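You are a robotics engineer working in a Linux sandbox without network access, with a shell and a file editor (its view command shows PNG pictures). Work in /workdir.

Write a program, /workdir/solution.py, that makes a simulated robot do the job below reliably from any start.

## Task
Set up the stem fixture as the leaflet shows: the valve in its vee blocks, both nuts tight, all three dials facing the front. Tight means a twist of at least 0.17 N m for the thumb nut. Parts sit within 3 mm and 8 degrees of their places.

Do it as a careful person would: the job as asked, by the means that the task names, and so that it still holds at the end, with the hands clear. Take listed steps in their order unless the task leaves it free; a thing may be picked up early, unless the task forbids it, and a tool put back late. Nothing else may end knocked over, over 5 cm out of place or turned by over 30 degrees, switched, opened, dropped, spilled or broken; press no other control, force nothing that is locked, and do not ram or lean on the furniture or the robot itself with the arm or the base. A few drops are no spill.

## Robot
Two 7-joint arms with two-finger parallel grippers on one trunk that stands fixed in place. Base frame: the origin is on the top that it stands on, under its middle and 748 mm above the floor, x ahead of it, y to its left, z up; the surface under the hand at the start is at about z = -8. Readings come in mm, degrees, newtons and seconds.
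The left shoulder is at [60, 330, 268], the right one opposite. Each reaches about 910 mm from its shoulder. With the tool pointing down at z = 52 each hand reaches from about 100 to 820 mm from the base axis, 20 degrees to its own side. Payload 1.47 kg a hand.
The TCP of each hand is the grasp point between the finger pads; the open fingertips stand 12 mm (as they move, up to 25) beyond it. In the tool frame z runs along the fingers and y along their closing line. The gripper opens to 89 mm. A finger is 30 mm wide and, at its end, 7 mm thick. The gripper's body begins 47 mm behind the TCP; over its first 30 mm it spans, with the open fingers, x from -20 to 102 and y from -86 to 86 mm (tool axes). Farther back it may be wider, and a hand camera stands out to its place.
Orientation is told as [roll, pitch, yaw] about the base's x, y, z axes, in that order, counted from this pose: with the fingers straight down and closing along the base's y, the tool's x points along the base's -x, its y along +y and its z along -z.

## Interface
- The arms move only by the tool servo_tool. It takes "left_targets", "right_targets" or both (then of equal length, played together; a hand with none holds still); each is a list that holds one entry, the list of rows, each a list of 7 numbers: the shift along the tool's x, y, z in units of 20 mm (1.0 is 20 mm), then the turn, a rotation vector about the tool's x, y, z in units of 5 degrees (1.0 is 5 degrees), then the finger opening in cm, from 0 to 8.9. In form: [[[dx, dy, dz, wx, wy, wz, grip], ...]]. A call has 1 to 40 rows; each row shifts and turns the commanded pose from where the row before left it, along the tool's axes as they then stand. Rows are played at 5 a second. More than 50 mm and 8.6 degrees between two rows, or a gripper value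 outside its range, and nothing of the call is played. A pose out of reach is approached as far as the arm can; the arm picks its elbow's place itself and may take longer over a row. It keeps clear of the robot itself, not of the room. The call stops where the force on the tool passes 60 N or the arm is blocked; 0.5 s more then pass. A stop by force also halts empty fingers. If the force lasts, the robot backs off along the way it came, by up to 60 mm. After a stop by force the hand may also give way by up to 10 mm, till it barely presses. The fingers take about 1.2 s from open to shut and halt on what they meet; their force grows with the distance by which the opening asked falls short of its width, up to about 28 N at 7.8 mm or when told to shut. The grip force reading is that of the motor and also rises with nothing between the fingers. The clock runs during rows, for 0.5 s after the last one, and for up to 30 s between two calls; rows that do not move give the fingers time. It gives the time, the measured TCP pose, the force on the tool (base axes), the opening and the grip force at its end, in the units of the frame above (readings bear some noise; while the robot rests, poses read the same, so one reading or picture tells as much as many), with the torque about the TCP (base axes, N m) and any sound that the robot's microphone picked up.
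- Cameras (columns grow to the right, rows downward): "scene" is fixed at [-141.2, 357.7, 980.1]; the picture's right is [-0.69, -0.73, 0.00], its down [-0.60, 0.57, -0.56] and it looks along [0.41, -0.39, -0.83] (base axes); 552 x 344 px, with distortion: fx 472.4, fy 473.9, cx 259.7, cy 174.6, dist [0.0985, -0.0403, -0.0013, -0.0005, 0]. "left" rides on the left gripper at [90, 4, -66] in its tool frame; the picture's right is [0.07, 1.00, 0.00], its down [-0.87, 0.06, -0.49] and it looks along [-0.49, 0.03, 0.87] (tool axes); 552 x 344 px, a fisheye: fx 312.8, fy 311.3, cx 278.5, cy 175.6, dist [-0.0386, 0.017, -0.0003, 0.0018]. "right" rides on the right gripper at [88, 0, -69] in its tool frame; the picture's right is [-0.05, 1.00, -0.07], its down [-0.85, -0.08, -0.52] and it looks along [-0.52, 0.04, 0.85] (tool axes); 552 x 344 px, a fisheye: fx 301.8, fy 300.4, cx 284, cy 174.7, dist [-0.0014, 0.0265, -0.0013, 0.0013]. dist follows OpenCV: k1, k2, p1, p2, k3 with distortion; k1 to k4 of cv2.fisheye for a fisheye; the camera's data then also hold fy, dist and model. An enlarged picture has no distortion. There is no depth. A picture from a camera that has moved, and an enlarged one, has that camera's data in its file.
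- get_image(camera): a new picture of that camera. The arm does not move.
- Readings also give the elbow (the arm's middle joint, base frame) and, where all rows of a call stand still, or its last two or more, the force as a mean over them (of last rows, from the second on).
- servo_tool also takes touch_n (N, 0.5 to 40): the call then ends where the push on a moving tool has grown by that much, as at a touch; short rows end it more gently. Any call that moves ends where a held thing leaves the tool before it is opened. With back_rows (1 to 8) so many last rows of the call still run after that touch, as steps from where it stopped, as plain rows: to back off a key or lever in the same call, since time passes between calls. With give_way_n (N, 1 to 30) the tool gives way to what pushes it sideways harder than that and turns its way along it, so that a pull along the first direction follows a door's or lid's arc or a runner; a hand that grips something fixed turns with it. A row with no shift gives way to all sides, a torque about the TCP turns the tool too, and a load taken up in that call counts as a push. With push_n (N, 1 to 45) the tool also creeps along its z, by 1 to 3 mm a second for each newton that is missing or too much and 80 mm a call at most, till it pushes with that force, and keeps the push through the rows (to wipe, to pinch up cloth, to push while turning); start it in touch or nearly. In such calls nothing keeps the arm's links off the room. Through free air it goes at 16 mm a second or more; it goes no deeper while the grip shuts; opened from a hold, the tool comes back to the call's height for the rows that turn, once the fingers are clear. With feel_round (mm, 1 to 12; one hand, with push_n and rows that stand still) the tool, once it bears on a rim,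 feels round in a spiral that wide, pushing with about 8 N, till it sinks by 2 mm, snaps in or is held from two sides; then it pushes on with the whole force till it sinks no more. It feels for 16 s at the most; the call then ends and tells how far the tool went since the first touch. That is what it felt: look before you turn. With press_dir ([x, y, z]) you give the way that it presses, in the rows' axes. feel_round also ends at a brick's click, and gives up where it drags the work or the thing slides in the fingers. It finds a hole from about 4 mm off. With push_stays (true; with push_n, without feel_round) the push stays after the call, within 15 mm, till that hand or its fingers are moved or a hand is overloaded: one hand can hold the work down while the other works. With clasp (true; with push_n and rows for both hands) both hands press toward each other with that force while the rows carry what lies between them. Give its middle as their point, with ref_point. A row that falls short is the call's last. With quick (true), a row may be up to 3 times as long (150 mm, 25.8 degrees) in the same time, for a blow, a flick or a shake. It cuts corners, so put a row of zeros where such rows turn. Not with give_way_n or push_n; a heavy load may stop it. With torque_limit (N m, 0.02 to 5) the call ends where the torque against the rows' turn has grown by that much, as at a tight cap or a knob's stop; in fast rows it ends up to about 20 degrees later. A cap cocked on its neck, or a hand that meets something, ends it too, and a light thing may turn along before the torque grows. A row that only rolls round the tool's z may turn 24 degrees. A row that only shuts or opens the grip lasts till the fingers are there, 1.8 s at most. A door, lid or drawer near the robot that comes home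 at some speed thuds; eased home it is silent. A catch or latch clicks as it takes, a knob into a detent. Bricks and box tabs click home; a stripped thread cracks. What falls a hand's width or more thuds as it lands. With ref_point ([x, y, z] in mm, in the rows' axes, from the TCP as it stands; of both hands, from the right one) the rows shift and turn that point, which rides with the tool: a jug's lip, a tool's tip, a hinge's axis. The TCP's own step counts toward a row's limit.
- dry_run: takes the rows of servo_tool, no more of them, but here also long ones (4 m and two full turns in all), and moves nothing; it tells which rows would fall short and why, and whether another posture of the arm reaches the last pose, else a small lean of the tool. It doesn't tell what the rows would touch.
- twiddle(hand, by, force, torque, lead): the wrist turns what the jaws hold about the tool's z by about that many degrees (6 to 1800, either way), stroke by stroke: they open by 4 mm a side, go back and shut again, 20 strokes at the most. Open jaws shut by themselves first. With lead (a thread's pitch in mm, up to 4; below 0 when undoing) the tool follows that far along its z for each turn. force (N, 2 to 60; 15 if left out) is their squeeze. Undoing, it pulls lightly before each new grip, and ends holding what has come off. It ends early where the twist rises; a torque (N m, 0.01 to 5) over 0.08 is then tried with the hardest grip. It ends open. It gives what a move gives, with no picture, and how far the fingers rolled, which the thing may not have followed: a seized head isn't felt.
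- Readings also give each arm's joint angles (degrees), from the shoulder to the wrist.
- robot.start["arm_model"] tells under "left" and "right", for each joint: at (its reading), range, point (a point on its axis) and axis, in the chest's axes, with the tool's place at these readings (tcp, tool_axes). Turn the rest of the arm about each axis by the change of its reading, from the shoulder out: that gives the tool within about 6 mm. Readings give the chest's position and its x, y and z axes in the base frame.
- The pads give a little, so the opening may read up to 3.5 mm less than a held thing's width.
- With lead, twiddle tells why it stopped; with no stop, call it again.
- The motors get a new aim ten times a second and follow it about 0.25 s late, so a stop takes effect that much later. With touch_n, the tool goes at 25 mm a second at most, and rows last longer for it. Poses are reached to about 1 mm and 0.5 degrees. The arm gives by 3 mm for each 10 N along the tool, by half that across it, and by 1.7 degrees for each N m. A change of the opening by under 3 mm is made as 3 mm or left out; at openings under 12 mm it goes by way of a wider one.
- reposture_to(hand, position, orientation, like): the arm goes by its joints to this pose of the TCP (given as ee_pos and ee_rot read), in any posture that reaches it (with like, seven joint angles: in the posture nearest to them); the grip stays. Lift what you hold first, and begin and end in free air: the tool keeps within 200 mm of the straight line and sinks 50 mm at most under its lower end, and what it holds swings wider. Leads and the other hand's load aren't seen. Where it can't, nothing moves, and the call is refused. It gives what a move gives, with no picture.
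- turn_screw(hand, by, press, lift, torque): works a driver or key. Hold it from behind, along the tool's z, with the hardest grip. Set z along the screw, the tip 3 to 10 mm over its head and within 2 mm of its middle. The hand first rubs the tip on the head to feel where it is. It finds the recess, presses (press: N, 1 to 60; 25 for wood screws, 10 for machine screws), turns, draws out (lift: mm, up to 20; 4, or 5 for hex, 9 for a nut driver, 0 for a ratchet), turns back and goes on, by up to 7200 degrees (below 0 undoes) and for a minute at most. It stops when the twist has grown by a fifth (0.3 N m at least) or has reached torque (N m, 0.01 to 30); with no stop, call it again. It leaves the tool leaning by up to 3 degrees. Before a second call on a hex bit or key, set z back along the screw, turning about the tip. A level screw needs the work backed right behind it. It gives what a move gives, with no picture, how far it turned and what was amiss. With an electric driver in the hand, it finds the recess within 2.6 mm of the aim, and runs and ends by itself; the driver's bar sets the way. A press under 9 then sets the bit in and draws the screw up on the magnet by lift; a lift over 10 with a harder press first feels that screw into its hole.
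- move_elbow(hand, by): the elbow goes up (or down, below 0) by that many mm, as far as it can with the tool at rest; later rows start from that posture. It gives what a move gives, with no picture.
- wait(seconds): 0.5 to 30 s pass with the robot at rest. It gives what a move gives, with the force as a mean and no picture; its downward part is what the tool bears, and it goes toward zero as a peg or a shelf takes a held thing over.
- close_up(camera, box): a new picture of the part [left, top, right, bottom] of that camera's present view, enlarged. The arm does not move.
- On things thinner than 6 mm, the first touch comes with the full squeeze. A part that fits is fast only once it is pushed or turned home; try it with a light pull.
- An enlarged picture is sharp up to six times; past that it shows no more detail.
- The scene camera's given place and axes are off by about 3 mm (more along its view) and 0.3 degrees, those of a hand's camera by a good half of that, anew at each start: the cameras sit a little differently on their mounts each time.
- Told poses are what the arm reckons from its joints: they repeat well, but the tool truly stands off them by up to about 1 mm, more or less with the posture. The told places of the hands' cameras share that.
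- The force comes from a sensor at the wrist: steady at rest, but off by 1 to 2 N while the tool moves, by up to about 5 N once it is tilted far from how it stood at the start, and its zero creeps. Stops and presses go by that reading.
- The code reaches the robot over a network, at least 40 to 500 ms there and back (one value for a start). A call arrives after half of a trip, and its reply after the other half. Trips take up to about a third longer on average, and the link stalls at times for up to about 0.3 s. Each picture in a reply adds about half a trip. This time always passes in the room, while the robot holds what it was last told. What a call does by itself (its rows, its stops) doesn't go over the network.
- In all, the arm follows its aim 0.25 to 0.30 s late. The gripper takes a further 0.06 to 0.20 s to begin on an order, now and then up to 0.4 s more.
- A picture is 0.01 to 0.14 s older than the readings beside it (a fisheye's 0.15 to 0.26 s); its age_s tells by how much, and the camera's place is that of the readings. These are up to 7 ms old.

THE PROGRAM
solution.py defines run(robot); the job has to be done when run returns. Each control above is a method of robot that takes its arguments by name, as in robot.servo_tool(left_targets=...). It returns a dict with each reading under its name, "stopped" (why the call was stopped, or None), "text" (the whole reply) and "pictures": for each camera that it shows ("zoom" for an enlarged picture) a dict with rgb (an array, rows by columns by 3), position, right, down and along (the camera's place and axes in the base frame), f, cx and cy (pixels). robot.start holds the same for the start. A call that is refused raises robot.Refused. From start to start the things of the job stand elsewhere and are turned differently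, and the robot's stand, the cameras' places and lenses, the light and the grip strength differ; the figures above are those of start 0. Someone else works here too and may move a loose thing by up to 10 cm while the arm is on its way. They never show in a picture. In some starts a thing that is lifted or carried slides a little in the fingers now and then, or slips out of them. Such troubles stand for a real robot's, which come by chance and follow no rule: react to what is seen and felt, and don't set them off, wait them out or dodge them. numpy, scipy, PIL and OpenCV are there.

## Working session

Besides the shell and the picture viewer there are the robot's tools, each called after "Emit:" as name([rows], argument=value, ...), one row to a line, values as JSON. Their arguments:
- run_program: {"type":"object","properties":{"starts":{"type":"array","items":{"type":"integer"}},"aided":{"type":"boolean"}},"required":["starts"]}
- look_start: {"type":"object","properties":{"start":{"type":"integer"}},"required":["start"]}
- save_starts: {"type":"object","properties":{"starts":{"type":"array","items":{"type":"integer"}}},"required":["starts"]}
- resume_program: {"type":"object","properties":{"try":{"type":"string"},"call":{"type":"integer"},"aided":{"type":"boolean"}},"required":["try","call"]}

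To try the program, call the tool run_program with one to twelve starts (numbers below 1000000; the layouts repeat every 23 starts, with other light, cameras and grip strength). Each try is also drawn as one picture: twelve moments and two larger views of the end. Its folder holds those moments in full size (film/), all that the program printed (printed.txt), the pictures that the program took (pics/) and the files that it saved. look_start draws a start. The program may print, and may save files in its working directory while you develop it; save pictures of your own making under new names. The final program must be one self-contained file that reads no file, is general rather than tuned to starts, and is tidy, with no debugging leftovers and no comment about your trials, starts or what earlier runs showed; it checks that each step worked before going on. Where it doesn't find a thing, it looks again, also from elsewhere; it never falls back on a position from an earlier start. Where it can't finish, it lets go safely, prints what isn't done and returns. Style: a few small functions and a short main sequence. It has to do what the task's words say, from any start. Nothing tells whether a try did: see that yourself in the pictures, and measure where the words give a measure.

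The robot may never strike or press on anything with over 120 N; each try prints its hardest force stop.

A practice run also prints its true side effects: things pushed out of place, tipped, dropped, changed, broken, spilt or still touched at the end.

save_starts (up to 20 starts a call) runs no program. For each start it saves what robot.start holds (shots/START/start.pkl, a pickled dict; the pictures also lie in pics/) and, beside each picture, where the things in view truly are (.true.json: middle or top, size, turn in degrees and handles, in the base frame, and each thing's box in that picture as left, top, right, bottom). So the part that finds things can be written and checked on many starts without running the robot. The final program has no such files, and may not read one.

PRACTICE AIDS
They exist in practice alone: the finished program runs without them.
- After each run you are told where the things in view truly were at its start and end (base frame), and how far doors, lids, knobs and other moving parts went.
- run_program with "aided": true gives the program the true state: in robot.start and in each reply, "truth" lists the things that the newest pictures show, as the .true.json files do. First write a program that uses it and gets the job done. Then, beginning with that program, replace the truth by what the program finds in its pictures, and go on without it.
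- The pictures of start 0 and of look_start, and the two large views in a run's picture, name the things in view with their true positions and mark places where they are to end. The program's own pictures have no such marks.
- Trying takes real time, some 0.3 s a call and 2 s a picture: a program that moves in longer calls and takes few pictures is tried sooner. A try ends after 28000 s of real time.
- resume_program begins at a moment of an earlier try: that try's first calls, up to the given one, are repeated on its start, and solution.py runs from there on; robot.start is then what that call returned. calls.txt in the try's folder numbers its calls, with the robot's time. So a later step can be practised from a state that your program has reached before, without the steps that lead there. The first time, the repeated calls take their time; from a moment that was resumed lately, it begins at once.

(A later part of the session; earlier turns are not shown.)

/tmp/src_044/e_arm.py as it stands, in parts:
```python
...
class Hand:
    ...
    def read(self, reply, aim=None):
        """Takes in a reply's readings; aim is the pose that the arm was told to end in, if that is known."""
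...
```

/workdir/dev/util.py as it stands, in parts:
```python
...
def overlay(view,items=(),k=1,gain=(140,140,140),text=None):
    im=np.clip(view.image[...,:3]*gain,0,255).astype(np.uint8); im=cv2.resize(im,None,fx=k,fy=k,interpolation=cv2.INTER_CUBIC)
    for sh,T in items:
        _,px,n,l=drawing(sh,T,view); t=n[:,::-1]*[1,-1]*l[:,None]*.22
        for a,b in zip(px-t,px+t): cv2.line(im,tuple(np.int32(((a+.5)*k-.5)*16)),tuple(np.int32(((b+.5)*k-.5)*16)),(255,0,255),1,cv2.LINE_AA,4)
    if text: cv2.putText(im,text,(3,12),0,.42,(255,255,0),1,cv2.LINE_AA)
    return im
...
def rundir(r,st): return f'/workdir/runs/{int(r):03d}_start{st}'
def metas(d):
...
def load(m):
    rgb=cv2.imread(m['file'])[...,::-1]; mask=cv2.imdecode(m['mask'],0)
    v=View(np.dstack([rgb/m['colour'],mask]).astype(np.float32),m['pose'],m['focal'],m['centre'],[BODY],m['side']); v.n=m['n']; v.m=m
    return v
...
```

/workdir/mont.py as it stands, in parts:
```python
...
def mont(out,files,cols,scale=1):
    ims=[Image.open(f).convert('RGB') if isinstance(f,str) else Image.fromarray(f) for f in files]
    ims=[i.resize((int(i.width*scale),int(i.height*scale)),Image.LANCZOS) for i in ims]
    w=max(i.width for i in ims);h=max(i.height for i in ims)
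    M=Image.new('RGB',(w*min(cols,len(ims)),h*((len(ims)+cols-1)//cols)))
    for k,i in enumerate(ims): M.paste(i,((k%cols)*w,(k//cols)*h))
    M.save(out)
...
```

```bash
cd /workdir && cat src/h_plan.py src/i_carry.py
```

```text
# ---------------------------------------------------------------- choosing a hand and a grip

PLAY = 9.  # how much wider than a part the fingers open


@dataclass
class Plan:
    """A hand takes a part of that width at the tool pose pick and lets it go at place."""
    cost: float = np.inf
    part: Thing = None
    hand: Hand = None
    width: float = 0.
    pick: np.ndarray = None
    place: np.ndarray = None

    @property
    def goal(self):
        return self.place @ inv(self.pick) @ self.part.pose


@lru_cache
def grips(name, scale):
    """For each way to grip a part: its width, tool poses in the part's frame and their costs."""
    ways, corners = [], shape_of(name, scale).corners
    options = box(np.arange(0, 360, 7.5), [-10, -5, 0, 5, 10], [-7, -3, 0, 2.5, 5, 8, 12])
    for frame, width, across, along, cost in GRIPS[name]:
        frame, tip = moved_to(frame, frame[:3, 3] * scale), fingertip(width * scale)
        tools = np.array([frame @ turn(pitch * Y) @ DOWN @ shift(off, 0, depth - tip) for pitch, off, depth in options])
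        patch = apply(frame, box(np.linspace(-across, across, 7), [0], np.linspace(-along, along, 7)) * scale)
        inside = np.array([apply_each(inv(tools), point) for point in patch])
        held = ramp(np.minimum(15.5 - abs(inside[..., 0]), tip - inside[..., 2]), 0, 4).mean(0)
        proud = corners[abs(apply(inv(frame), corners)[:, 1]) > width * scale / 2 + .5][::4]
        for corner in proud:
            spot = apply_each(inv(tools), corner)
            held[(abs(spot[:, 0]) < 17) & (spot[:, 2] < tip + 1.5)] = 0
        costs = cost + 2.5 * ramp(held, .7, .1) ** 2 + (options[:, 1] / 18) ** 2 + options[:, 2] / 200
        ways.append((width * scale, tools[held > .17], costs[held > .17]))
    return ways


def plan_move(bench, part, goals, goal_costs):
    """The cheapest way to take a part to one of the goals in one go."""
    relief, best = bench.relief(part), Plan()
    starts = part.pose @ symmetries(part.name)
    for lean, (width, tools, costs) in product((5, 68), grips(part.name, bench.scale)):
        picks, places = starts[:, None] @ tools, goals[:, None] @ tools
        steep = [poses[..., 2, 2] < -np.cos(np.radians(lean)) for poses in (picks, places)]
        usable = steep[0].any(0) & steep[1].any(0) & (costs + .5 + (lean > 5) < best.cost)
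        if not usable.any():
            continue
        pick_costs, place_costs = (handling_costs(bench, relief, poses, chosen & usable, width)
                                   for poses, chosen in zip((picks, places), steep))
        place_costs += np.reshape(goal_costs, (-1, 1))
        for hand, own in zip(bench.hands, pick_costs):
            eyes = apply_each(picks[np.isfinite(own)], hand.mount[:3, 3]) + 70 * Z
            own[np.isfinite(own)] += 3 * bench.screened(part.middle, eyes)
        totals = costs + pick_costs.min(1) + place_costs.min(1) + [[.15 * hand.parked] for hand in bench.hands]
        h, k = np.unravel_index(totals.argmin(), totals.shape)
        if totals[h, k] < best.cost:
            best = Plan(totals[h, k], part, bench.hands[h], width,
                        picks[pick_costs[h, :, k].argmin(), k], places[place_costs[h, :, k].argmin(), k])
    return best


def handling_costs(bench, relief, poses, chosen, width):
    """For each hand and each of the chosen tool poses: the cost of opening or shutting the fingers there."""
    costs = np.full((2, *chosen.shape), np.inf)
    costs[:, chosen] = [hand.strain(poses[chosen]) for hand in bench.hands]
    chosen = np.isfinite(costs).any(0)
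    jaws = fingers(round(width), round(width + PLAY)).skin
    costs[:, chosen] += relief.crowding(poses[chosen], jaws)
    for hand, own in zip(bench.hands, costs):
        chosen = np.isfinite(own)
        own[chosen] += np.where(relief.headroom(poses[chosen], hand.body.skin[::3])[2] > 4, 0, np.inf)
    return costs


def free_spot(bench, part):
    """A clear spot of the table that both hands reach well, away from where a part lies."""
    spots = box(range(160, 620, 20), range(-500, 501, 20), [bench.floor])
    spots = spots[in_work_area(bench, spots, -50)]
    relief, poses = bench.relief(part), np.array([shift(*spot) for spot in spots])
    costs = sum(ramp(abs(norm((spots - hand.shoulder)[:, :2], axis=1) - 430), 50, 500) for hand in bench.hands)
    for radius, weight in ((10, 9), (30, 9), (50, 3), (70, .6), (100, .2)):
        costs += weight * (relief.headroom(poses, ring(radius, 1))[2] < 0)
    costs += 2 * ramp(bench.plate.shape.outside(apply(inv(bench.plate.pose), spots)), 110, 50)
    return spots[(costs + (norm(spots - part.middle, axis=1) < 60)).argmin()]


def plan_aside(bench, part):
    """The cheapest way to lay a part on a clear spot, if possible in a handier way."""
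    spot, rolls = free_spot(bench, part), spins(2) if part.name in ROUND else symmetries(part.name)
    gaps = (0, 4, 14) if part.name in ('nut', 'bush') else (0,)
    choices = list(product(enumerate(RESTS[part.name]), spins(12), rolls, gaps))
    goals = [laid(part.shape, spin @ rest @ roll, spot + gap * Z) for (_, rest), spin, roll, gap in choices]
    costs = [20 * rank * (part.name not in ('dial', 'valve')) + gap / 2 for (rank, _), _, _, gap in choices]
    return plan_move(bench, part, np.array(goals), costs)


def on_tiptoe(lean, roll):
    """The tool pose, leaning and rolled by so much, that has the shut fingers' lowest edge just over the origin."""
    pose = turn(lean * Y) @ DOWN @ turn(roll * Z)
    corners = apply(pose, np.vstack(fingers(0, 0).solids[:2]))
    return shift(*3 * Z - corners[corners[:, 2] < corners[:, 2].min() + 1].mean(0)) @ pose


def touches(bench, part):
    """Where fingers can drag a part by its top, or push it after a run-up: rows of (spot, run-up, cost)."""
    points = apply(part.pose, np.outer([0, .7, .15, .5], part.shape.corners[:, 2].min() * Z))
    spots = [level_at(bench, point) for point in points]
    heights = -Relief([part], bench.floor).headroom(np.array([shift(*spot) for spot in spots]), [0 * Z])[0]
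    drags = [(spot + max(0, height - 8) * Z, 0, 0) for spot, height in zip(spots, heights) if part.name not in ROUND]
    return drags + [(spot, run_up, cost) for spot, cost in zip(spots, (1, 4)) for run_up in (25, 35, 50, 90)]


def plan_shove(bench, part):
    """The cheapest way to get a part toward a clear spot with shut fingers."""
    reliefs, plans = [bench.relief()] + 4 * [bench.relief(part)], [Plan()]
    wanted = unit((free_spot(bench, part) - part.middle) * [1, 1, 0])
    tips = np.vstack([spins(36) @ on_tiptoe(*turns) for turns in product((0, 20, 30, 38, 45, 52), (0, -90, 90))])
    for hand, veer, (spot, run_up, cost) in product(bench.hands, range(-105, 106, 15), touches(bench, part)):
        way = apply(turn(veer * Z), wanted)
        path = [shift(*spot + gone * way) @ tips for gone in np.linspace(-run_up, max(30, 60 - run_up), 4)]
        blocked = reliefs[1].headroom(np.array([shift(*40 * way + 3 * Z) @ part.pose]), part.shape.skin)[0] < 0
        costs = cost + hand.strain(path[0]) + hand.strain(path[-1]) + abs(veer) / 60 + 6 * blocked
        for relief, poses in zip(reliefs[run_up == 0:], path):
            costs[costs < np.inf] += relief.crowding(poses[costs < np.inf], hand.skin(0, 0))
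        plans.append(Plan(costs.min(), part, hand, 0, path[0][costs.argmin()], path[-1][costs.argmin()]))
    return min(plans, key=lambda plan: plan.cost)


def plan_turn(bench, part, goal):
    """The cheapest way to turn a part at its place to a goal, with a grip from straight above."""
    height, width = np.multiply(TURNING_GRIPS[part.name], bench.scale)
    tools = shift(0, 0, height + fingertip(width)) @ spins(24 if part.name in ROUND else 2) @ DOWN
    picks, places, plans = part.pose @ tools, goal @ tools, [Plan()]
    for hand in bench.hands:
        costs = hand.strain(picks) + hand.strain(places) + .15 * hand.parked
        plans.append(Plan(costs.min(), part, hand, width, picks[costs.argmin()], places[costs.argmin()]))
    return min(plans, key=lambda plan: plan.cost)


def rehearsed(bench, planner, *arguments):
    """The planner's cheapest plan that the robot says the arm can follow, with the fingers set for the part."""
    for _ in range(12):
        plan = planner(bench, *arguments)
        if not plan.hand:
            break
        bench.make_room(plan.hand)
        bench.limber(plan.hand)
        plan.hand.grip(plan.width + PLAY)
        hand, relief, way = plan.hand, bench.relief(plan.part), [plan.hand.aim]
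        load = apply(inv(plan.pick) @ plan.part.pose, plan.part.shape.corners)
        for goal, roll in ((plan.pick, hand.roll), (plan.place, 0)):
            leg = hand.route(way[-1], roll, goal, relief, load) or []
            way += leg[::len(leg) // 16 + 1] + leg[-1:] + [goal]
            if not leg or not hand.reaches(way):
                hand.snags.append(goal)
                break
        else:
            return plan
    return Plan()


# ---------------------------------------------------------------- taking and carrying

def above(pose, relief, skin, clearance, least):
    """The pose raised by at least `least`, and so far that the skin clears everything."""
    return shift(0, 0, max(least, clearance - relief.headroom(np.array([pose]), skin)[1, 0])) @ pose


def withdrawn(pose, height):
    """A tool pose raised in such a way that open fingers slide off what is between them."""
    way = Z - pose[:3, 1] * pose[2, 1]
    return shift(*way / way[2] * height) @ pose


def among(bench, view, subject):
    """The view with everything near its subject as what may hide that."""
    view.screens = [thing for thing in bench.things if thing is not subject and thing.name != 'wall'
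                    and norm(thing.middle - subject.middle) < thing.shape.radius + subject.shape.radius + 50]
    return view


def portrait(bench, hand, part):
    return among(bench, bench.picture(hand, part.middle, part.shape.radius + 25), part)


def relocate(bench, part, views):
    """Brings a part's pose up to date, also if it lies another way up; tells whether the views show it."""
    score, pose = best_of(track(part.shape, start, views, freedom(part.name, start), 10, part.name == 'valve')
                          for start in look_alikes(part.name, part.pose))
    found = [(score + .06 + .05 * (freedom(part.name, pose) == ON_LEVEL), score, pose)]
    for view, handy in product(views[-2:], (True, False)) if part.name in SMALL and score < SURE else ():
        _, guess = find_small(part.name, part.shape, level_at(bench, part.middle), view.without(view.screens, 1), handy)
        if guess is not None:
            score, pose = refine(part.shape, guess, views, freedom(part.name, guess))
            found.append((score + .05 * (freedom(part.name, pose) == ON_LEVEL), score, pose))
    _, score, pose = best_of(found)
    if score < .35:
        return False
    part.pose = pose
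    if part.name in PLAIN_TOPS and freedom(part.name, pose) == ON_LEVEL:
        part.pose = way_up(part.shape, pose, views[-1], np.multiply(PLAIN_TOPS[part.name], bench.scale))
    if part.name == 'dial' and abs(pose[2, 1]) > .97:
        flat = laid(part.shape, swing(pose[:3, 1], pose[2, 1] * Z) @ pose, level_at(bench, part.middle))
        _, part.pose = best_of([(.7 * score, pose), track(part.shape, flat, views, ON_LEVEL, 10)])
    return True


def confirm(bench, part, views):
    """Finds a part in the views or else by a look from above; forgets it if it is gone."""
    if not (relocate(bench, part, views) or relocate(bench, part, [portrait(bench, bench.aim(part.middle, 260), part)])):
        bench.forget(part, false=True)
        raise Mishap(f'the {part.name} is not where it was')


def examine(bench, part):
    """Close looks from two sides at a part that does not stand on a face; gives the pictures."""
    if freedom(part.name, part.pose) != FREE:
        return []
    across = .35 * unit(np.cross(Z, part.pose[:3, 2] + .2 * part.pose[:3, 0]))
    views = [portrait(bench, bench.aim(part.middle, 220, unit(Z + side)), part) for side in (across, -across)]
    confirm(bench, part, views)
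    return views


def hover_over(bench, plan):
    hand, relief = plan.hand, bench.relief()
    bench.make_room(hand)
    if not bench.travel(hand, above(plan.pick, relief, hand.skin(plan.width, WIDE_OPEN), 20, 50), relief):
        hand.snags.append(plan.pick)
        raise Mishap(f'the {plan.part.name} is out of reach')


def last_look(bench, plan, views):
    """Brings the hand over a part and corrects the plan by where that now lies."""
    hand, part, before = plan.hand, plan.part, plan.part.pose
    hover_over(bench, plan)
    hover = hand.pose
    confirm(bench, part, [*views, portrait(bench, hand, part)])
    if distance(hand.pose, hover) > 3:
        hover_over(bench, plan)
    part.pose = min(part.pose @ symmetries(part.name), key=lambda pose: norm(pose - before))
    if distance(before, part.pose) > 8 or norm(rotation_vector(inv(before) @ part.pose)) > 20:
        raise Mishap(f'the {part.name} has moved')
    if part.name in ROUND:
        part.pose = moved_to(swing(before[:3, 2], part.pose[:3, 2]) @ before, part.pose[:3, 3])
    plan.pick = part.pose @ inv(before) @ plan.pick


def holds(plan):
    return -3.5 < plan.hand.width - plan.width < 2.8


def grasp(plan):
    """Lowers the fingers round a part and shuts them."""
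    hand, pick = plan.hand, plan.pick
    hand.grip(plan.width + PLAY)
    hand.follow([withdrawn(pick, hand.pose[2, 3] - pick[2, 3] - 5)])
    if hand.move(pick, 4, touch_n=4) or distance(hand.pose, pick) < 2.5:
        hand.grip(0)
        if holds(plan):
            return
    hand.snags.append(pick)
    let_go(plan)
    raise Mishap(f'the fingers did not get hold of the {plan.part.name}')


def let_go(plan):
    hand = plan.hand
    hand.grip(plan.width + PLAY)
    clear = withdrawn(hand.aim, 55)
    if not hand.move(clear, 12):
        hand.mind_elbow()
        hand.move(clear, 12)
    hand.grip(WIDE_OPEN)


def slid_along(bridge, view):
    """How far a view shows the bridge to have slid along itself."""
    found = [refine(bridge.shape, bridge.pose @ shift(x, 0, 0), [view], (5, .6, 1.5, 1, 4, 1), bridge.pose, True)
             for x in range(-96, 97, 8)]
    _, pose = best_of((score - .05 * (distance(pose, bridge.pose) > 8), pose) for score, pose in found)
    return (inv(bridge.pose) @ pose)[0, 3] * (distance(pose, bridge.pose) > 8)


def rolled_by(dial, view, tool):
    """How far a view shows a dial that is held by its rim to have rolled between the pads."""
    found = [refine(dial.shape, dial.pose @ turn(roll * Y), [view], PINCHED, tool, True) for roll in range(-12, 13, 2)]
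    rolls = [(score, rotation_vector(inv(dial.pose) @ pose)[1]) for score, pose in found]
    return best_of((score - .004 * abs(roll), roll) for score, roll in rolls)[1]


def in_hand(bench, plan, view, held):
    """How the part now sits in the fingers, as its pose in the tool's frame, and whether that could be seen.

    One picture tells depth poorly, so little of a shift along the line of sight is believed.
    """
    hand, part = plan.hand, plan.part
    part.pose = hand.pose @ held
    view = among(bench, view, part)
    if part.name == 'bridge':
        held = held @ shift(slid_along(part, view), 0, 0)
    if part.name == 'dial' and plan.width > 30:
        held = held @ turn(rolled_by(part, view, hand.pose) * Y)
    before = hand.pose @ held
    score, pose = refine(part.shape, before, [view], PINCHED, hand.pose, True)
    found = [(score - .02 * distance(pose, before), score, pose)]
    for pitch, x, z in product((0, -14, 14), (0, -4, 4), (0, 5)):
        if best_of(found)[0] < GOOD:
            slid = shift(x, 0, z + 12) @ turn(pitch * Y) @ shift(0, 0, -12)
            score, pose = refine(part.shape, hand.pose @ slid @ held, [view], (3, .6, 3, 1, 6, 1), hand.pose, True)
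            change = .02 * min(distance(pose, before), 6) + .02 * min(angle(pose[:3, 2], before[:3, 2]), 5)
            found.append((score - change, score, pose))
    _, score, pose = best_of(found)
    if score < .25:
        return held, False
    pinch = apply(hand.pose, 12 * Z)
    sight, moved = pinch - view.eye, apply(pose @ inv(before), pinch) - pinch
    level_sight = sight * [1, 1, .4]
    part.pose = shift(*-.8 * sight * (moved @ level_sight) / (sight @ level_sight)) @ pose
    return inv(hand.pose) @ part.pose, True


def drift_of(bench, base, view):
    """The small move that takes a fixed thing from where it is thought to be to where the view shows it."""
    step = adjust(base.shape, lambda x, _: base.pose @ nudge(x), (1, 1, .3, .01, .01, .4), [among(bench, view, base)],
                  (7, 5, 3, 2))
    return base.pose @ nudge(step) @ inv(base.pose)


def lower(hand, place):
    """Lowers what the hand holds till it bears; gives the height by which it stays short."""
    hand.move(moved_to(place, np.r_[place[:2, 3], hand.aim[2, 3]]), 8)
    hand.move(shift(0, 0, -4) @ place, 2.5, touch_n=3.5)
    return hand.pose[2, 3] - place[2, 3]


def feel_for_bush(hand, goal, held):
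    """Lowers a dial till its tip is in the bush; gives its pose in the tool's frame, whose pitch is hard to see."""
    for pitch in (0, 4, -4, 8, -8):
        pitched = moved_to(turn(pitch * Y) @ held, held[:3, 3])
        if (short := lower(hand, goal @ inv(pitched))) < 27:
            return pitched
        hand.rise(max(48 - short, 5), 10)
    raise Mishap('the dial does not find its bush')


def work_home(plan, held, place):
    """Eases a part that has caught down to its place, by twisting and feeling round; tells whether it got there."""
    hand, name = plan.hand, plan.part.name
    twists = np.array([1, 2, 3, 2, 1, 0, -1, -2, -3, -2, -1, 0] * 2) * (2.5 if name == 'dial' else 6)
    for twisting in (False,) if name in ('vee block', 'valve', 'bridge') else (True, True, False, True):
        if holds(plan) and hand.pose[2, 3] > place[2, 3] + 1.5 and norm((hand.pose - place)[:2, 3]) < 4.5:
            axis, down = shift(*(hand.aim @ held)[:3, 3]), (-hand.pose[2, :3]).tolist()
            if twisting:
                hand.play([axis @ turn(twist * Z) @ inv(axis) @ hand.aim for twist in twists], push_n=7, press_dir=down)
            else:
                hand.play([hand.aim] * 3, push_n=10, feel_round=3, press_dir=down)
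    return -2.5 < hand.pose[2, 3] - place[2, 3] < 3 and norm((hand.pose - place)[:2, 3]) < 4.5


def deliver(bench, plan, goal, held, base):
    """Carries a held part over its goal, looks at both, and lowers it."""
    hand, part, relief = plan.hand, plan.part, bench.relief(plan.part)
    load = apply(held, part.shape.skin)
    hover = above(goal @ inv(held), relief, np.vstack([load, hand.skin(plan.width, plan.width)]), 16, 20)
    if not hand.rise(20, 5, touch_n=15):
        hand.snags.append(plan.pick)
        raise Mishap(f'the {part.name} does not come up')
    if not bench.travel(hand, hover, relief, [load]):
        raise Mishap('the place is out of reach')
    for _ in range(1 if part.name == 'dial' else 3):
        middle = apply(hand.pose @ held, part.shape.middle)
        view = bench.picture(hand, (2 * middle + goal[:3, 3]) / 3, max(70, part.shape.radius + 20))
        if not holds(plan):
            raise Mishap(f'the {part.name} has slipped out')
        held, seen = in_hand(bench, plan, view, held)
        if base and not seen:
            raise Mishap(f'the {part.name} cannot be made out in the fingers')
        target = drift_of(bench, base, view) @ goal if base else goal
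        if base and part.name == 'dial':
            held = feel_for_bush(hand, target, held)
        else:
            lower(hand, target @ inv(held))
        place = target @ inv(held)
        if not base or work_home(plan, held, place) or not holds(plan):
            return
        hand.move(shift(0, 0, hover[2, 3] - place[2, 3]) @ place, 5, touch_n=15)
    raise Mishap(f'the {part.name} does not go home')


def carry(bench, plan, views, base=None):
    """Takes a part to the plan's goal and lets it go there; else puts it back or notes its loss."""
    hand, part, goal = plan.hand, plan.part, plan.goal
    last_look(bench, plan, views)
    grasp(plan)
    held = inv(hand.pose) @ part.pose
    try:
        deliver(bench, plan, goal, held, base)
    except Mishap:
        hand.grip(0)
        if hand.width > 2 or norm((hand.pose @ held - goal)[:2, 3]) > 15:
            put_back(bench, plan, held)
            bench.forget(part)
            raise
    let_go(plan)
    part.pose = goal


def shove(bench, plan):
    """Pushes or drags a part along with shut fingers; it then has to be found anew."""
    hand = plan.hand
    hover_over(bench, plan)
    hand.grip(0)
    if hand.move(plan.pick, 3, touch_n=3.5):
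        hand.move(plan.place, 4, touch_n=10)
    elif distance(hand.pose, plan.pick) < 9:
        hand.move(plan.place @ inv(plan.pick) @ hand.aim, 3, push_n=4, press_dir=(-hand.pose[2, :3]).tolist())
    hand.rise(60)
    hand.snags.append(plan.pick)
    plan.part.pose = plan.goal
    bench.forget(plan.part)


def put_back(bench, plan, held):
    """Sets a part that is still held down where it was taken or, failing that, on what is under it."""
    hand = plan.hand
    if hand.width > 2:
        hand.snags.append(plan.place)
        with suppress(Mishap):
            bench.travel(hand, shift(0, 0, 40) @ plan.pick, bench.relief(plan.part), [apply(held, plan.part.shape.skin)])
    if hand.width > 2:
        hand.rise(plan.pick[2, 3] - hand.pose[2, 3] - 2, 3, touch_n=3)
        let_go(plan)
    plan.part.pose = hand.pose @ held
```

```bash
cd /workdir && cat lg.sh; grep -n "note_small\|small \|things\|KNOWN" runs/051_start2022/log.txt | head -90 | cut -c1-150 | awk 'NR<=70'
```

```text
#!/bin/bash
# lg.sh run start from to [width]  : log lines between call numbers
awk -v a=$3 -v b=$4 '{n=substr($1,2)+0; if(n>=a&&n<=b) print}' runs/$(printf %03d $1)_start$2/log.txt | sed -E 's/(left|right) joints allow[^]]*\]//; s/the force on the tool changed by as much as was asked[^.]*\.?/TOUCH/; s/stops so far: [0-9]+, the hardest at [0-9]+ N//; s/ +/ /g; s/\[ /[/g; s/ cpu 0\.[0-9]//; s/stopped in row ([0-9]+) \((left|right) hand\):/@\1/; s/ t[0-9]+ c[0-9]+\]/]/' | if [ -z "$J" ]; then sed -E 's/ J \[[^]]*\]//'; else cat; fi | cut -c1-${5:-260}
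72:[77 t110 c14]     small bush True [0.72 (421.6 -155.6 2.1|x-1 z0/135)]
73:[77 t110 c14] note_small [ v14 [ 424.1 -157.1   10.4] 0.50] -> 0.72 cpu 0.2
75:[78 t110 c14]     small bush True [0.63 (224.9 -169.8 2.1|x1 z0/171)]
76:[78 t110 c14] note_small [ v15 [ 226.1 -173.    10.4] 0.50] -> 0.63 cpu 0.2
78:[79 t110 c15]     small bush True [0.65 (308.9 -249.5 2.1|x1 z0/81)]
79:[79 t110 c15] note_small [ v16 [ 310.4 -250.9   10.4] 0.50] -> 0.65 cpu 0.2
81:[80 t110 c15]     small vee block True [0.81 (266.2 134.6 8.6|x39 z0/-130)]
82:[80 t110 c15] note_small [ v17 [265.5 128.2  10.4] 0.50] -> 0.81 cpu 0.3
84:[81 t110 c15]     small end stop True [0.30 (309.9 54.3 11.5|x-1 z0/111)]
85:[81 t110 c15]     small pillar True [0.70 (310.2 49.5 17.9|x0 z0/-2)]
86:[81 t110 c15] note_small [ v18 [310.2  51.7  10.4] 0.50] -> 0.70 cpu 0.2
88:[82 t110 c16]     small vee block True [0.76 (453.4 -30.6 8.6|x32 z0/50)]
89:[82 t110 c16] note_small [ v19 [449.7 -33.3  10.4] 0.50] -> 0.76 cpu 0.3
91:[83 t110 c16]     small end stop True [0.67 (410.1 69.3 11.5|x-1 z0/-174)]
92:[83 t110 c16] note_small [ v20 [409.5  77.9  10.4] 0.50] -> 0.74 cpu 0.2
94:[84 t110 c16]     small end stop True [0.65 (190.3 -80.2 11.5|x1 z0/-169)]
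95:[84 t110 c17] note_small [ v21 [192.6 -81.   10.4] 0.50] -> 0.71 cpu 0.2
97:[85 t110 c19] note_small [ v22 [303.8   9.3  10.4] 0.50] -> 0.33 cpu 2.2
99:[86 t110 c20]     small nut False [0.30 (295.1 -4.0 24.3|x-18 z89/-37)]
100:[86 t110 c21]     small dial False [0.31 (290.3 -14.6 29.9|x-88 z101/-123)]
101:[86 t110 c21] note_small [ v23 [297.1 -10.9  10.4] 0.50] -> 0.31 cpu 2.2
105:[90 t123 c22]     small nut False [0.34 (297.8 -2.7 20.8|x132 z92/-30)]
106:[90 t123 c22]     small end stop False [0.32 (307.0 -12.2 27.4|x-163 z90/146)]
107:[90 t123 c24] note_small [ v24 [303.8   9.3  10.4] 0.42] -> 0.31 cpu 2.2
111:[94 t128 c24]     small nut False [0.43 (298.0 -1.5 27.5|x137 z93/-35)]
112:[94 t128 c25]     small end stop False [0.32 (307.0 -10.9 26.2|x161 z88/145)]
113:[94 t128 c26] note_small [ v25 [297.1 -10.9  10.4] 0.42] -> 0.43 cpu 2.0
120:[100 t136 c27]     small dial True [0.62 (439.0 -601.5 -3.8|x-62 z90/28)]
121:[100 t136 c27] note_small [ v28 [ 420.3 -608.9   10.4] 0.50] -> 0.77 cpu 0.5
123:[101 t136 c28]     small dial True [0.59 (317.7 -394.7 7.4|x142 z85/51)]
124:[101 t136 c28] note_small [ v29 [ 307.8 -414.4   10.4] 0.50] -> 0.74 cpu 0.6
141:[107 t145 c29]     small nut True [0.75 (410.5 312.2 -0.3|x0 z0/-75)]
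142:[107 t145 c29] note_small [ v32 [408.4 311.1  10.4] 0.50] -> 0.75 cpu 0.2
144:[108 t145 c30]     small pillar True [0.67 (364.5 182.2 17.9|x-1 z0/-155)]
145:[108 t145 c30] note_small [ v33 [360.1 176.3  10.4] 0.50] -> 0.67 cpu 0.2
147:[109 t145 c30]     small nut True [0.67 (413.6 210.6 -0.3|x-2 z0/106)]
148:[109 t145 c30]     small nut False [0.32 (413.4 209.5 -0.3|x179 z180/-91)]
149:[109 t145 c32] note_small [ v34 [414.8 211.5  10.4] 0.50] -> 0.52 cpu 2.1
151:[110 t145 c34] note_small [ v35 [326.8  13.9  10.4] 0.50] -> 0.13 cpu 2.3
183:[148 t219 c39] note_small [ v43 [273.2 -14.1  10.4] 0.50] -> 0.14 cpu 2.2
185:[149 t219 c41] note_small [ v44 [ 386.8 -358.5   10.4] 0.50] -> 0.06 cpu 2.1
187:[150 t219 c43] note_small [ v45 [ 378.5 -373.6   10.4] 0.50] -> 0.05 cpu 1.7
247:[214 t347 c47]     small nut False [0.36 (305.0 13.4 27.2|x164 z91/-37)]
248:[214 t347 c47]     small nut False [0.51 (296.8 -4.5 33.1|x158 z92/-35)]
253:[218 t352 c48]     small nut False [0.35 (311.0 11.1 26.5|x-16 z90/-38)]
262:[225 t364 c55]     small nut False [0.42 (302.1 1.7 24.4|x144 z88/145)]
286:[246 t393 c58]     small nut False [0.48 (298.1 -3.8 32.7|x165 z92/-36)]
298:[256 t417 c66]     small nut False [0.40 (292.4 4.4 27.4|x146 z88/144)]
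303:[260 t423 c67]     small nut False [0.42 (295.8 0.5 29.9|x154 z91/-35)]
324:[278 t453 c68]     small nut False [0.41 (301.8 0.1 28.4|x151 z94/-34)]
335:[287 t477 c76]     small nut False [0.35 (303.2 1.3 33.9|x143 z89/149)]
336:[287 t477 c77]     small nut False [0.31 (284.5 2.7 28.5|x132 z52/136)]
341:[291 t484 c77]     small nut False [0.50 (298.6 2.6 31.4|x135 z91/-36)]
362:[309 t514 c78]     small nut False [0.40 (314.5 10.5 26.8|x-54 z88/-41)]
363:[309 t514 c79]     small nut False [0.52 (299.4 3.0 29.6|x136 z92/-38)]
372:[316 t530 c86]     small nut False [0.45 (290.1 7.3 26.4|x125 z91/-38)]
377:[320 t534 c87]     small nut False [0.44 (299.7 3.1 29.8|x152 z90/-37)]
396:[336 t557 c88]     small nut False [0.46 (304.4 6.9 34.0|x171 z82/177)]
401:[340 t562 c89]     small nut False [0.43 (293.0 -0.6 28.9|x-7 z90/176)]
411:[348 t576 c93]     small nut False [0.39 (313.8 7.9 22.9|x-3 z95/178)]
416:[352 t581 c94]     small nut False [0.53 (308.6 3.7 31.4|x-22 z92/176)]
431:[365 t605 c95]     small nut False [0.38 (293.6 -1.3 27.5|x-27 z90/172)]
432:[365 t605 c95]     small nut False [0.47 (301.8 4.8 35.2|x-171 z91/-1)]
444:[375 t626 c99]     small nut False [0.42 (308.1 -0.2 25.5|x170 z89/177)]
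445:[375 t626 c100]     small nut False [0.40 (313.2 6.6 23.7|x-2 z94/177)]
450:[379 t632 c100]     small nut False [0.50 (308.0 7.6 26.3|x-5 z89/-3)]
473:[399 t668 c101]     small nut False [0.38 (293.4 -1.1 27.8|x-4 z91/171)]
474:[399 t668 c102]     small nut False [0.43 (308.0 -0.1 25.4|x-175 z88/177)]
483:[406 t679 c106]     small nut False [0.31 (308.1 -2.3 19.6|x174 z88/172)]
511:[431 t728 c108]     small nut False [0.36 (308.7 1.9 30.5|x120 z90/174)]
```

```bash
cd /workdir && ./lg.sh 51 2022 196 270 170 | grep -v "err \|track\|  \. " | head -50
```

```text
[196] . l 27 [157.5 602.3 327. ] [0 0 170] F [0.8 0.2 -0.2] w 88.0 
[197] . l move_elbow {'by': 300} [157.8 602.8 327. ] [0 0 170] F [0.6 -0.1 -0.4] w 88.0 left hand out of reach, approached as far as the arm can: row 1
[199] . r 20 [291.8 -121.3 135.8] [0 0 177] F [0.1 0.6 -0.3] w 88.8 
[200] . r 1 [291.8 -121.7 135.8] [0 0 177] F [0. 0.4 -0.1] w 0.0 
[201] . r 3 {'touch_n': 6} [291.8 -121.9 42.8] [0 0 177] F [0. 0.6 -0.1] w 0.0 
[202] . r 15 {'touch_n': 3} [292.2 -122.2 38.6] [0 0 177] F [0. 0.5 0.3] w 0.0 @8 TOUCH
[204] . r 5 [291.4 -122. 139.1] [0 0 177] F [0.1 0.5 -0.2] w 0.0 
[204] touch_plate [right] -> 2.45
[204] STEP 0 vee block -43.0
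[204] MISHAP it does not come right
[206] . r 12 [295.1 -16.9 169.1] [-2 1 -120] F [0. 0.5 -0.1] w 88.0 
[208] pic 54 right [298. -1.4 26.8] 39 f 1438
[210] . r 23 [159.2 -602.4 328.7] [0 0 -170] F [0. 0.4 -0.3] w 88.0 
[212] . l 23 [297.6 9.1 170.4] [-2 1 60] F [0.7 0.6 -0.3] w 88.0 
[214] pic 55 left [298. -1.4 26.8] 39 f 1498
[214] small nut False [0.36 (305.0 13.4 27.2|x164 z91/-37)]
[214] small nut False [0.51 (296.8 -4.5 33.1|x158 z92/-35)]
[216] . l 9 [287.5 53.4 199. ] [0 20 100] F [0. 0.3 -0.1] w 88.0 
[218] pic 56 left [298. -1.4 26.8] 39 f 1762
[218] small nut False [0.35 (311.0 11.1 26.5|x-16 z90/-38)]
[218] confirm [nut(293.6 0.6 25.9|x77 z90/-36) [v54 v55]] -> None cpu 1.5
[218] free_spot [nut(293.6 0.6 25.9|x77 z90/-36)] -> [160. 60. -5.1]
[218] plan_move [nut(293.6 0.6 25.9|x77 z90/-36) <(288, 4, 4)> [0.00 2.00 7.00 0.00 2.00 7.00]] -> [21.14 nut(293.6 0.6 25.9|x77 z90/-36) left 24.19 (287.7 4.7 45.8|x-36 
[219] . l 1 [287.5 53.2 198.9] [0 20 100] F [0.2 0.3 -0.1] w 32.8 
[223] . l 9 [287.2 4.8 96.3] [0 0 144] F [0.4 0.4 -0.2] w 87.6 
[225] pic 57 left [293.6 0.6 25.9] 39 f 1047
[225] small nut False [0.42 (302.1 1.7 24.4|x144 z88/145)]
[227] . l 7 [249.7 36.2 197.8] [0 20 140] F [-0.1 0. -0.2] w 87.6 
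[228] . l move_elbow {'by': 300} [249.9 36. 197.5] [0 20 140] F [0. 0.2 -0.2] w 87.6 left hand out of reach, approached as far as the arm can: row 1
[230] pic 58 left [293.6 0.6 25.9] 39 f 1762
[230] confirm [nut(294.6 -0.1 26.4|x127 z92/-34) [v54 v55 v57]] -> None cpu 2.0
[232] . l 6 [287.4 5. 95.5] [-1 0 144] F [0.3 0.8 -0.7] w 87.6 
[233] . l 1 [287.3 4.7 96.4] [-1 0 144] F [0.5 0.3 -0.3] w 33.2 
[234] . l 1 [289.3 3.1 91.6] [0 -2 146] F [0.7 0.3 -0.3] w 33.2 
[235] . l 12 {'touch_n': 4} [289.5 2.2 73.1] [0 -2 146] F [0.5 0.3 -0.2] w 33.2 @7 TOUCH
[236] . l 1 [288.6 2.5 73.2] [0 -2 146] F [0.7 0.3 -0.3] w 33.2 
[237] . l 5 [288.9 3.2 128.3] [0 -2 146] F [0.6 0.3 -0.3] w 33.2 
[238] . l 1 [289. 3.1 128. ] [0 -2 146] F [0.5 0.2 -0.3] w 87.6 
[238] MISHAP the fingers did not get hold of the nut
[240] . l 8 [264.1 36.7 162.2] [16 8 -176] F [0.3 0. -0.3] w 87.6 
[242] pic 59 left [294.6 -0.1 26.4] 39 f 1498
[244] . l 21 [295.5 10.3 169.4] [-1 1 60] F [0.7 0.4 -0.2] w 87.6 
[246] pic 60 left [294.6 -0.1 26.4] 39 f 1498
[246] small nut False [0.48 (298.1 -3.8 32.7|x165 z92/-36)]
[246] confirm [nut(294.6 0.8 27.5|x121 z92/-37) [v59 v60]] -> None cpu 1.2
[246] free_spot [nut(294.6 0.8 27.5|x121 z92/-37)] -> [160. 60. -5.1]
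[246] plan_move [nut(294.6 0.8 27.5|x121 z92/-37) <(288, 4, 4)> [0.00 2.00 7.00 0.00 2.00 7.00]] -> [21.62 nut(294.6 0.8 27.5|x121 z92/-37) right 24.19 (289.6 -3.0 49.1|x
[248] . l 23 [159.5 602.8 327.6] [0 0 170] F [0.7 0.3 -0.4] w 87.6 
[249] . l move_elbow {'by': 300} [159.6 603.2 326.8] [0 0 170] F [0.5 0.4 -0.4] w 87.6 left hand out of reach, approached as far as the arm can: row 1
[250] . r 1 [159.9 -602.3 328.7] [0 0 -170] F [0.2 0.7 -0.4] w 32.8 
```

```bash
cd /workdir && cat > /tmp/s.py <<'EOF'
exec(open('/workdir/dev/util.py').read())
ms=metas(rundir(51,2022))
ims=[overlay(load(m),text=str(m['n'])) for m in ms if m['n'] in (22,24,25,54,55,57,ms[-1]['n'],ms[-2]['n'])]
mont('pics/v.png',ims,4,.7)
EOF
python3 /tmp/s.py; cat src/b_kit.py | sed -n 1,131p | cut -c1-170
```

```text
# ---------------------------------------------------------------- the kit, at scale 1
# The plate's x runs to the right and its y to the back as seen from the front, the side with the label.
# A dial's z runs up its stem and it faces along its -y. The valve's head lies along its z.

PLATE_TOP, PIN_TOP, STOP_PIN_TOP, STUD_TOP = 19., 29.7, 42.3, 97.3
STUDS, STOP_PINS, VEE_PINS, GAUGE_HOLES = (-105., 105.), (-78.9, 67.7), (-43., 43.), (0., -43., 43.)
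BRIDGE_TOP = PLATE_TOP + 49.7 + 11.4
SAME, ON_SIDE, UPSIDE_DOWN, LEANING = np.eye(4), turn(90 * Y), turn(180 * Y), turn(60 * X)


def ring(radius, height, pose=SAME):
    return lathe([(radius, height)], pose)


def pin(x, y, radius, top, chamfer):
    return 'steel', lathe([(radius, PLATE_TOP), (radius, top - chamfer), (radius - chamfer, top)], shift(x, y, 0), 16)


def rod(*profile):
    return 'steel', lathe(profile, sides=16)


def vee_half(side):
    section = (0, -15.8), (19.6, -15.8), (19.6, 15.8), (9.1, 15.8), (0, 6.8)
    return 'blue', np.array([(x, side * y, z) for x in (-9.4, 9.4) for y, z in section])


DRAWINGS = {
    'plate': ([('iron', np.vstack([box([-126.6, 126.6], [-47, 47], [5.5, 17.1]),
                                   box([-124.7, 124.7], [-45.1, 45.1], [PLATE_TOP])]))]
              + [pin(x, 0, 3.7, STUD_TOP, .9) for x in STUDS] + [pin(x, 0, 3.7, STOP_PIN_TOP, .6) for x in STOP_PINS]
              + [pin(x, y, 2.25, PIN_TOP, .6) for x in VEE_PINS for y in (-12.15, 12.15)]
              + [('dark', lathe([(4.4, 0), (4.4, 22)], shift(x, y, 0), 12))
                 for x in (-116.4, 116.4) for y in (-36.6, 36.6)],
              [np.array([[-42, -47, 6.5], [42, -47, 6.5], [42, -47, 15], [-42, -47, 15]])]),
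    'tray': ([('wood', box([-102.5, 102.5], [-106, 106], [0, 7.5])), ('wood', box([-94, 94], [53, 79.7], [7.5, 47]))]
             + [('wood', lathe([(2.8, 7.5), (2.8, 15)], shift(x, -13.5, 0), 12)) for x in (-70.3, 0, 70.3)]
             + [('wood', np.array([(x + dx, -74.2 + side * y, z) for dx in (-5, 5)
                                   for y, z in ((0, 7.5), (13, 7.5), (13, 33), (9.5, 33), (0, 23.5))]))
                for x in (-40, 46) for side in (-1, 1)],
             [ring(4.7, 47, shift(x, 66.2, 0)) for x in (-70.3, 0, 70.3)]),
    'leaflet': ([('paper', np.vstack([apply(LEANING, box([-202, 202], [0, 289], [0])), box([-190, 190], [190], [0])]))], []),
    'foot': ([('iron', box([-86.5, 82.5], [-68.5, 68.5], [-8, 0]))], []),
    'hand': ([('dark', lathe([(100, 25), (100, -330)], sides=12))], []),
    'work': ([('iron', box([-120, 120], [-22, 22], [0, 130])), ('table', box([-1200, 1200], [-1200, 1200], [-40, 0]))], []),
    'wall': ([('paper', box([-1200, 1200], [255, 700], [0, 1500]))], []),
    'vee block': ([vee_half(-1), vee_half(1)], [ring(3.9, 15.8, shift(0, y, 0) @ UPSIDE_DOWN) for y in (-12.15, 12.15)]),
    'end stop': ([('steel', lathe([(9.4, -18.65), (9.4, 5.1)])), ('steel', lathe([(8.5, 5.1), (8.5, 6.9)])),
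                  ('steel', lathe([(9.4, 6.9), (9.4, 17.5), (8.3, 18.65)]))], [ring(5.3, 18.65, UPSIDE_DOWN)]),
    'valve': ([('green', lathe([(3.1, 1.2), (3.1, 10)], sides=16)), rod((3, -63), (3, 1.2)), rod((3, 10), (3, 49)),
               rod((3, 49), (7.3, 56.2)), ('steel', lathe([(7.3, 56.2), (15.8, 61.2), (15.8, 63)]))],
              [ring(3.1, z * side, pose) for z in (1.2, 10) for side, pose in ((1, SAME), (-1, UPSIDE_DOWN))]),
    'pillar': ([('dark', lathe([(8.8, -24.85), (9.35, -24.35), (9.35, 24.35), (8.8, 24.85)]))],
               [ring(5.4, 24.85, pose) for pose in (SAME, UPSIDE_DOWN)]),
    'bridge': ([('red', box([-118.4, 118.4], [-14.8, 14.8], [-5.7, 5.7]))],
               [ring(5.4 if x in STUDS else 7.8, 5.7, shift(x, 0, 0) @ pose)
                for x in STUDS + GAUGE_HOLES for pose in (SAME, UPSIDE_DOWN)]),
    'nut': ([('steel', lathe([(12.2, -1.9), (11.65, 7.15)])), ('steel', lathe([(7.8, -7.15), (7.8, -1.9)]))],
            [ring(5.05, 7.15, pose) for pose in (SAME, UPSIDE_DOWN)]),
    'bush': ([('brass', lathe([(10.3, 1.7), (10.3, 9), (9.8, 9.5)])), ('brass', lathe([(6.3, -9.5), (6.4, 1.7)]))],
             [ring(5.4, 9.5), ring(4.3, 9.5, UPSIDE_DOWN)]),
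    'dial': ([('case', lathe([(17.65, -8.8), (17.65, 5.5)], turn(90 * X))),
              ('face', lathe([(18.9, 5.5), (18.9, 7.9), (17.9, 8.9)], turn(90 * X))),
              rod((2.9, 17), (2.9, 25.2)), rod((6.4, -17.6), (6.4, -22.2)),
              rod((3.65, -22.2), (3.65, -43), (1.7, -46)), rod((1.7, -46), (1.7, -57.5), (.8, -60))],
             [ring(1.9, 8.9, turn(90 * X)), np.array([[.6, -8.9, 2], [.5, -8.9, 15], [-.5, -8.9, 15], [-.6, -8.9, 2]])]),
}
COUNTS = {'vee block': 2, 'end stop': 2, 'valve': 1, 'pillar': 2, 'bridge': 1, 'nut': 2, 'bush': 3, 'dial': 3}
SMALL = 'vee block', 'bush', 'nut', 'end stop', 'pillar', 'dial'
ROUND, SUPPORTS = ('end stop', 'valve', 'pillar', 'nut', 'bush'), ('plate', 'tray')

# How well a close picture of each part usually matches its drawing.
USUAL_MATCH = {'vee block': .8, 'end stop': .65, 'valve': .5, 'pillar': .68, 'bridge': .8, 'nut': .65, 'bush': .72, 'dial': .57}

# The ways in which a part can lie, from the handiest to the least handy.
RESTS = {
    'vee block': [SAME, ON_SIDE, turn(90 * X), UPSIDE_DOWN],
    'end stop': [SAME, ON_SIDE, UPSIDE_DOWN],
    'valve': [turn(84 * Y), ON_SIDE, UPSIDE_DOWN],
    'pillar': [SAME, ON_SIDE],
    'bridge': [SAME, turn(90 * X)],
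    'nut': [SAME, ON_SIDE, UPSIDE_DOWN, turn(52 * Y)],
    'bush': [SAME, ON_SIDE, UPSIDE_DOWN, turn(71 * Y)],
    'dial': [turn(75 * Y), turn(75 * Y) @ turn(180 * Z), turn(-90 * X), turn(90 * X)],
}

# The radii between which a part's top face is plain only if the part stands upright.
PLAIN_TOPS = {'nut': (6.5, 9.5), 'end stop': (2, 6.5)}

# Where a part can be gripped: a frame between the pads with its y along the closing line, the width,
# the half sizes of the patch that a pad can touch (along the frame's x and z), and the cost of choosing that grip.
ACROSS, ENDWISE = turn(90 * Z), turn(90 * X) @ spins(2)
GRIPS = {
    'vee block': [(ACROSS, 18.8, 15, 15, 0), (SAME, 39.2, 9, 15, .1)] + [(frame, 31.6, 9, 15, 3) for frame in ENDWISE],
    'end stop': [(SAME, 18.9, 0, 18, 0)] + [(frame, 37.3, 6, 6, 3) for frame in ENDWISE],
    'valve': [(shift(0, 0, z), 7, 0, 13, abs(z - 6) / 40) for z in (-6, 6, 16, 28)],
    'pillar': [(SAME, 18.4, 0, 24, 0), (ENDWISE[0], 49.7, 6, 6, 3)],
    'bridge': [(shift(x, 0, 0), 29.6, 15, 5.5, abs(x) / 30) for x in (-44, -22, 0, 22, 44)],
    'nut': [(shift(0, 0, 2.6), 23.6, 0, 4.5, 0)] + [(frame, 14.3, 6, 6, 3) for frame in ENDWISE],
    'bush': [(shift(0, 0, 5.5), 20.4, 0, 3.8, 0), (shift(0, 0, -3.9), 12.7, 0, 5.5, .3)]
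            + [(frame, 19, 5, 5, 3) for frame in ENDWISE],
    'dial': [(spin, 17.8, 11, 15, 0) for spin in spins(2)]
            + [(spin @ turn(skew * Y) @ ACROSS, 37.5, 8.8, 0, .2 + abs(skew) / 40)
               for skew in (0, -30, 30, -50, 50) for spin in spins(2)]
            + [(shift(0, 0, -40) @ spin, 7.4, 0, 3, 4) for spin in spins(12)],
}

# For turning a part at its place from straight above: the height of the fingertips on it, and its width there.
TURNING_GRIPS = {'nut': (-2.4, 23.6), 'dial': (13, 17.8)}


@lru_cache
def shape_of(name, scale):
    return Shape(*DRAWINGS[name], scale)


def symmetries(name):
    """The turns that leave a part looking the same."""
    turns = spins(24 if name in ROUND else 1 if name == 'dial' else 2)
    return np.vstack([turns, turns @ UPSIDE_DOWN]) if name in ('pillar', 'bridge') else turns


def resting_turns(name, handy):
    """The orientations in which to look for a part: the usual ones or the others."""
    rests = RESTS[name][:1] if handy else RESTS[name][1:]
    if name == 'dial':
        rests = RESTS[name] if handy else [SAME] + [turn(lean * Y) @ spin for lean in (70, 100) for spin in spins(8)]
    count, span = (15, 180) if name in ('vee block', 'pillar') else (30, 360)
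    return [spin @ rest for rest in rests for spin in spins(1 if name in ROUND and abs(rest[2, 2]) > .99 else count, span)]
```

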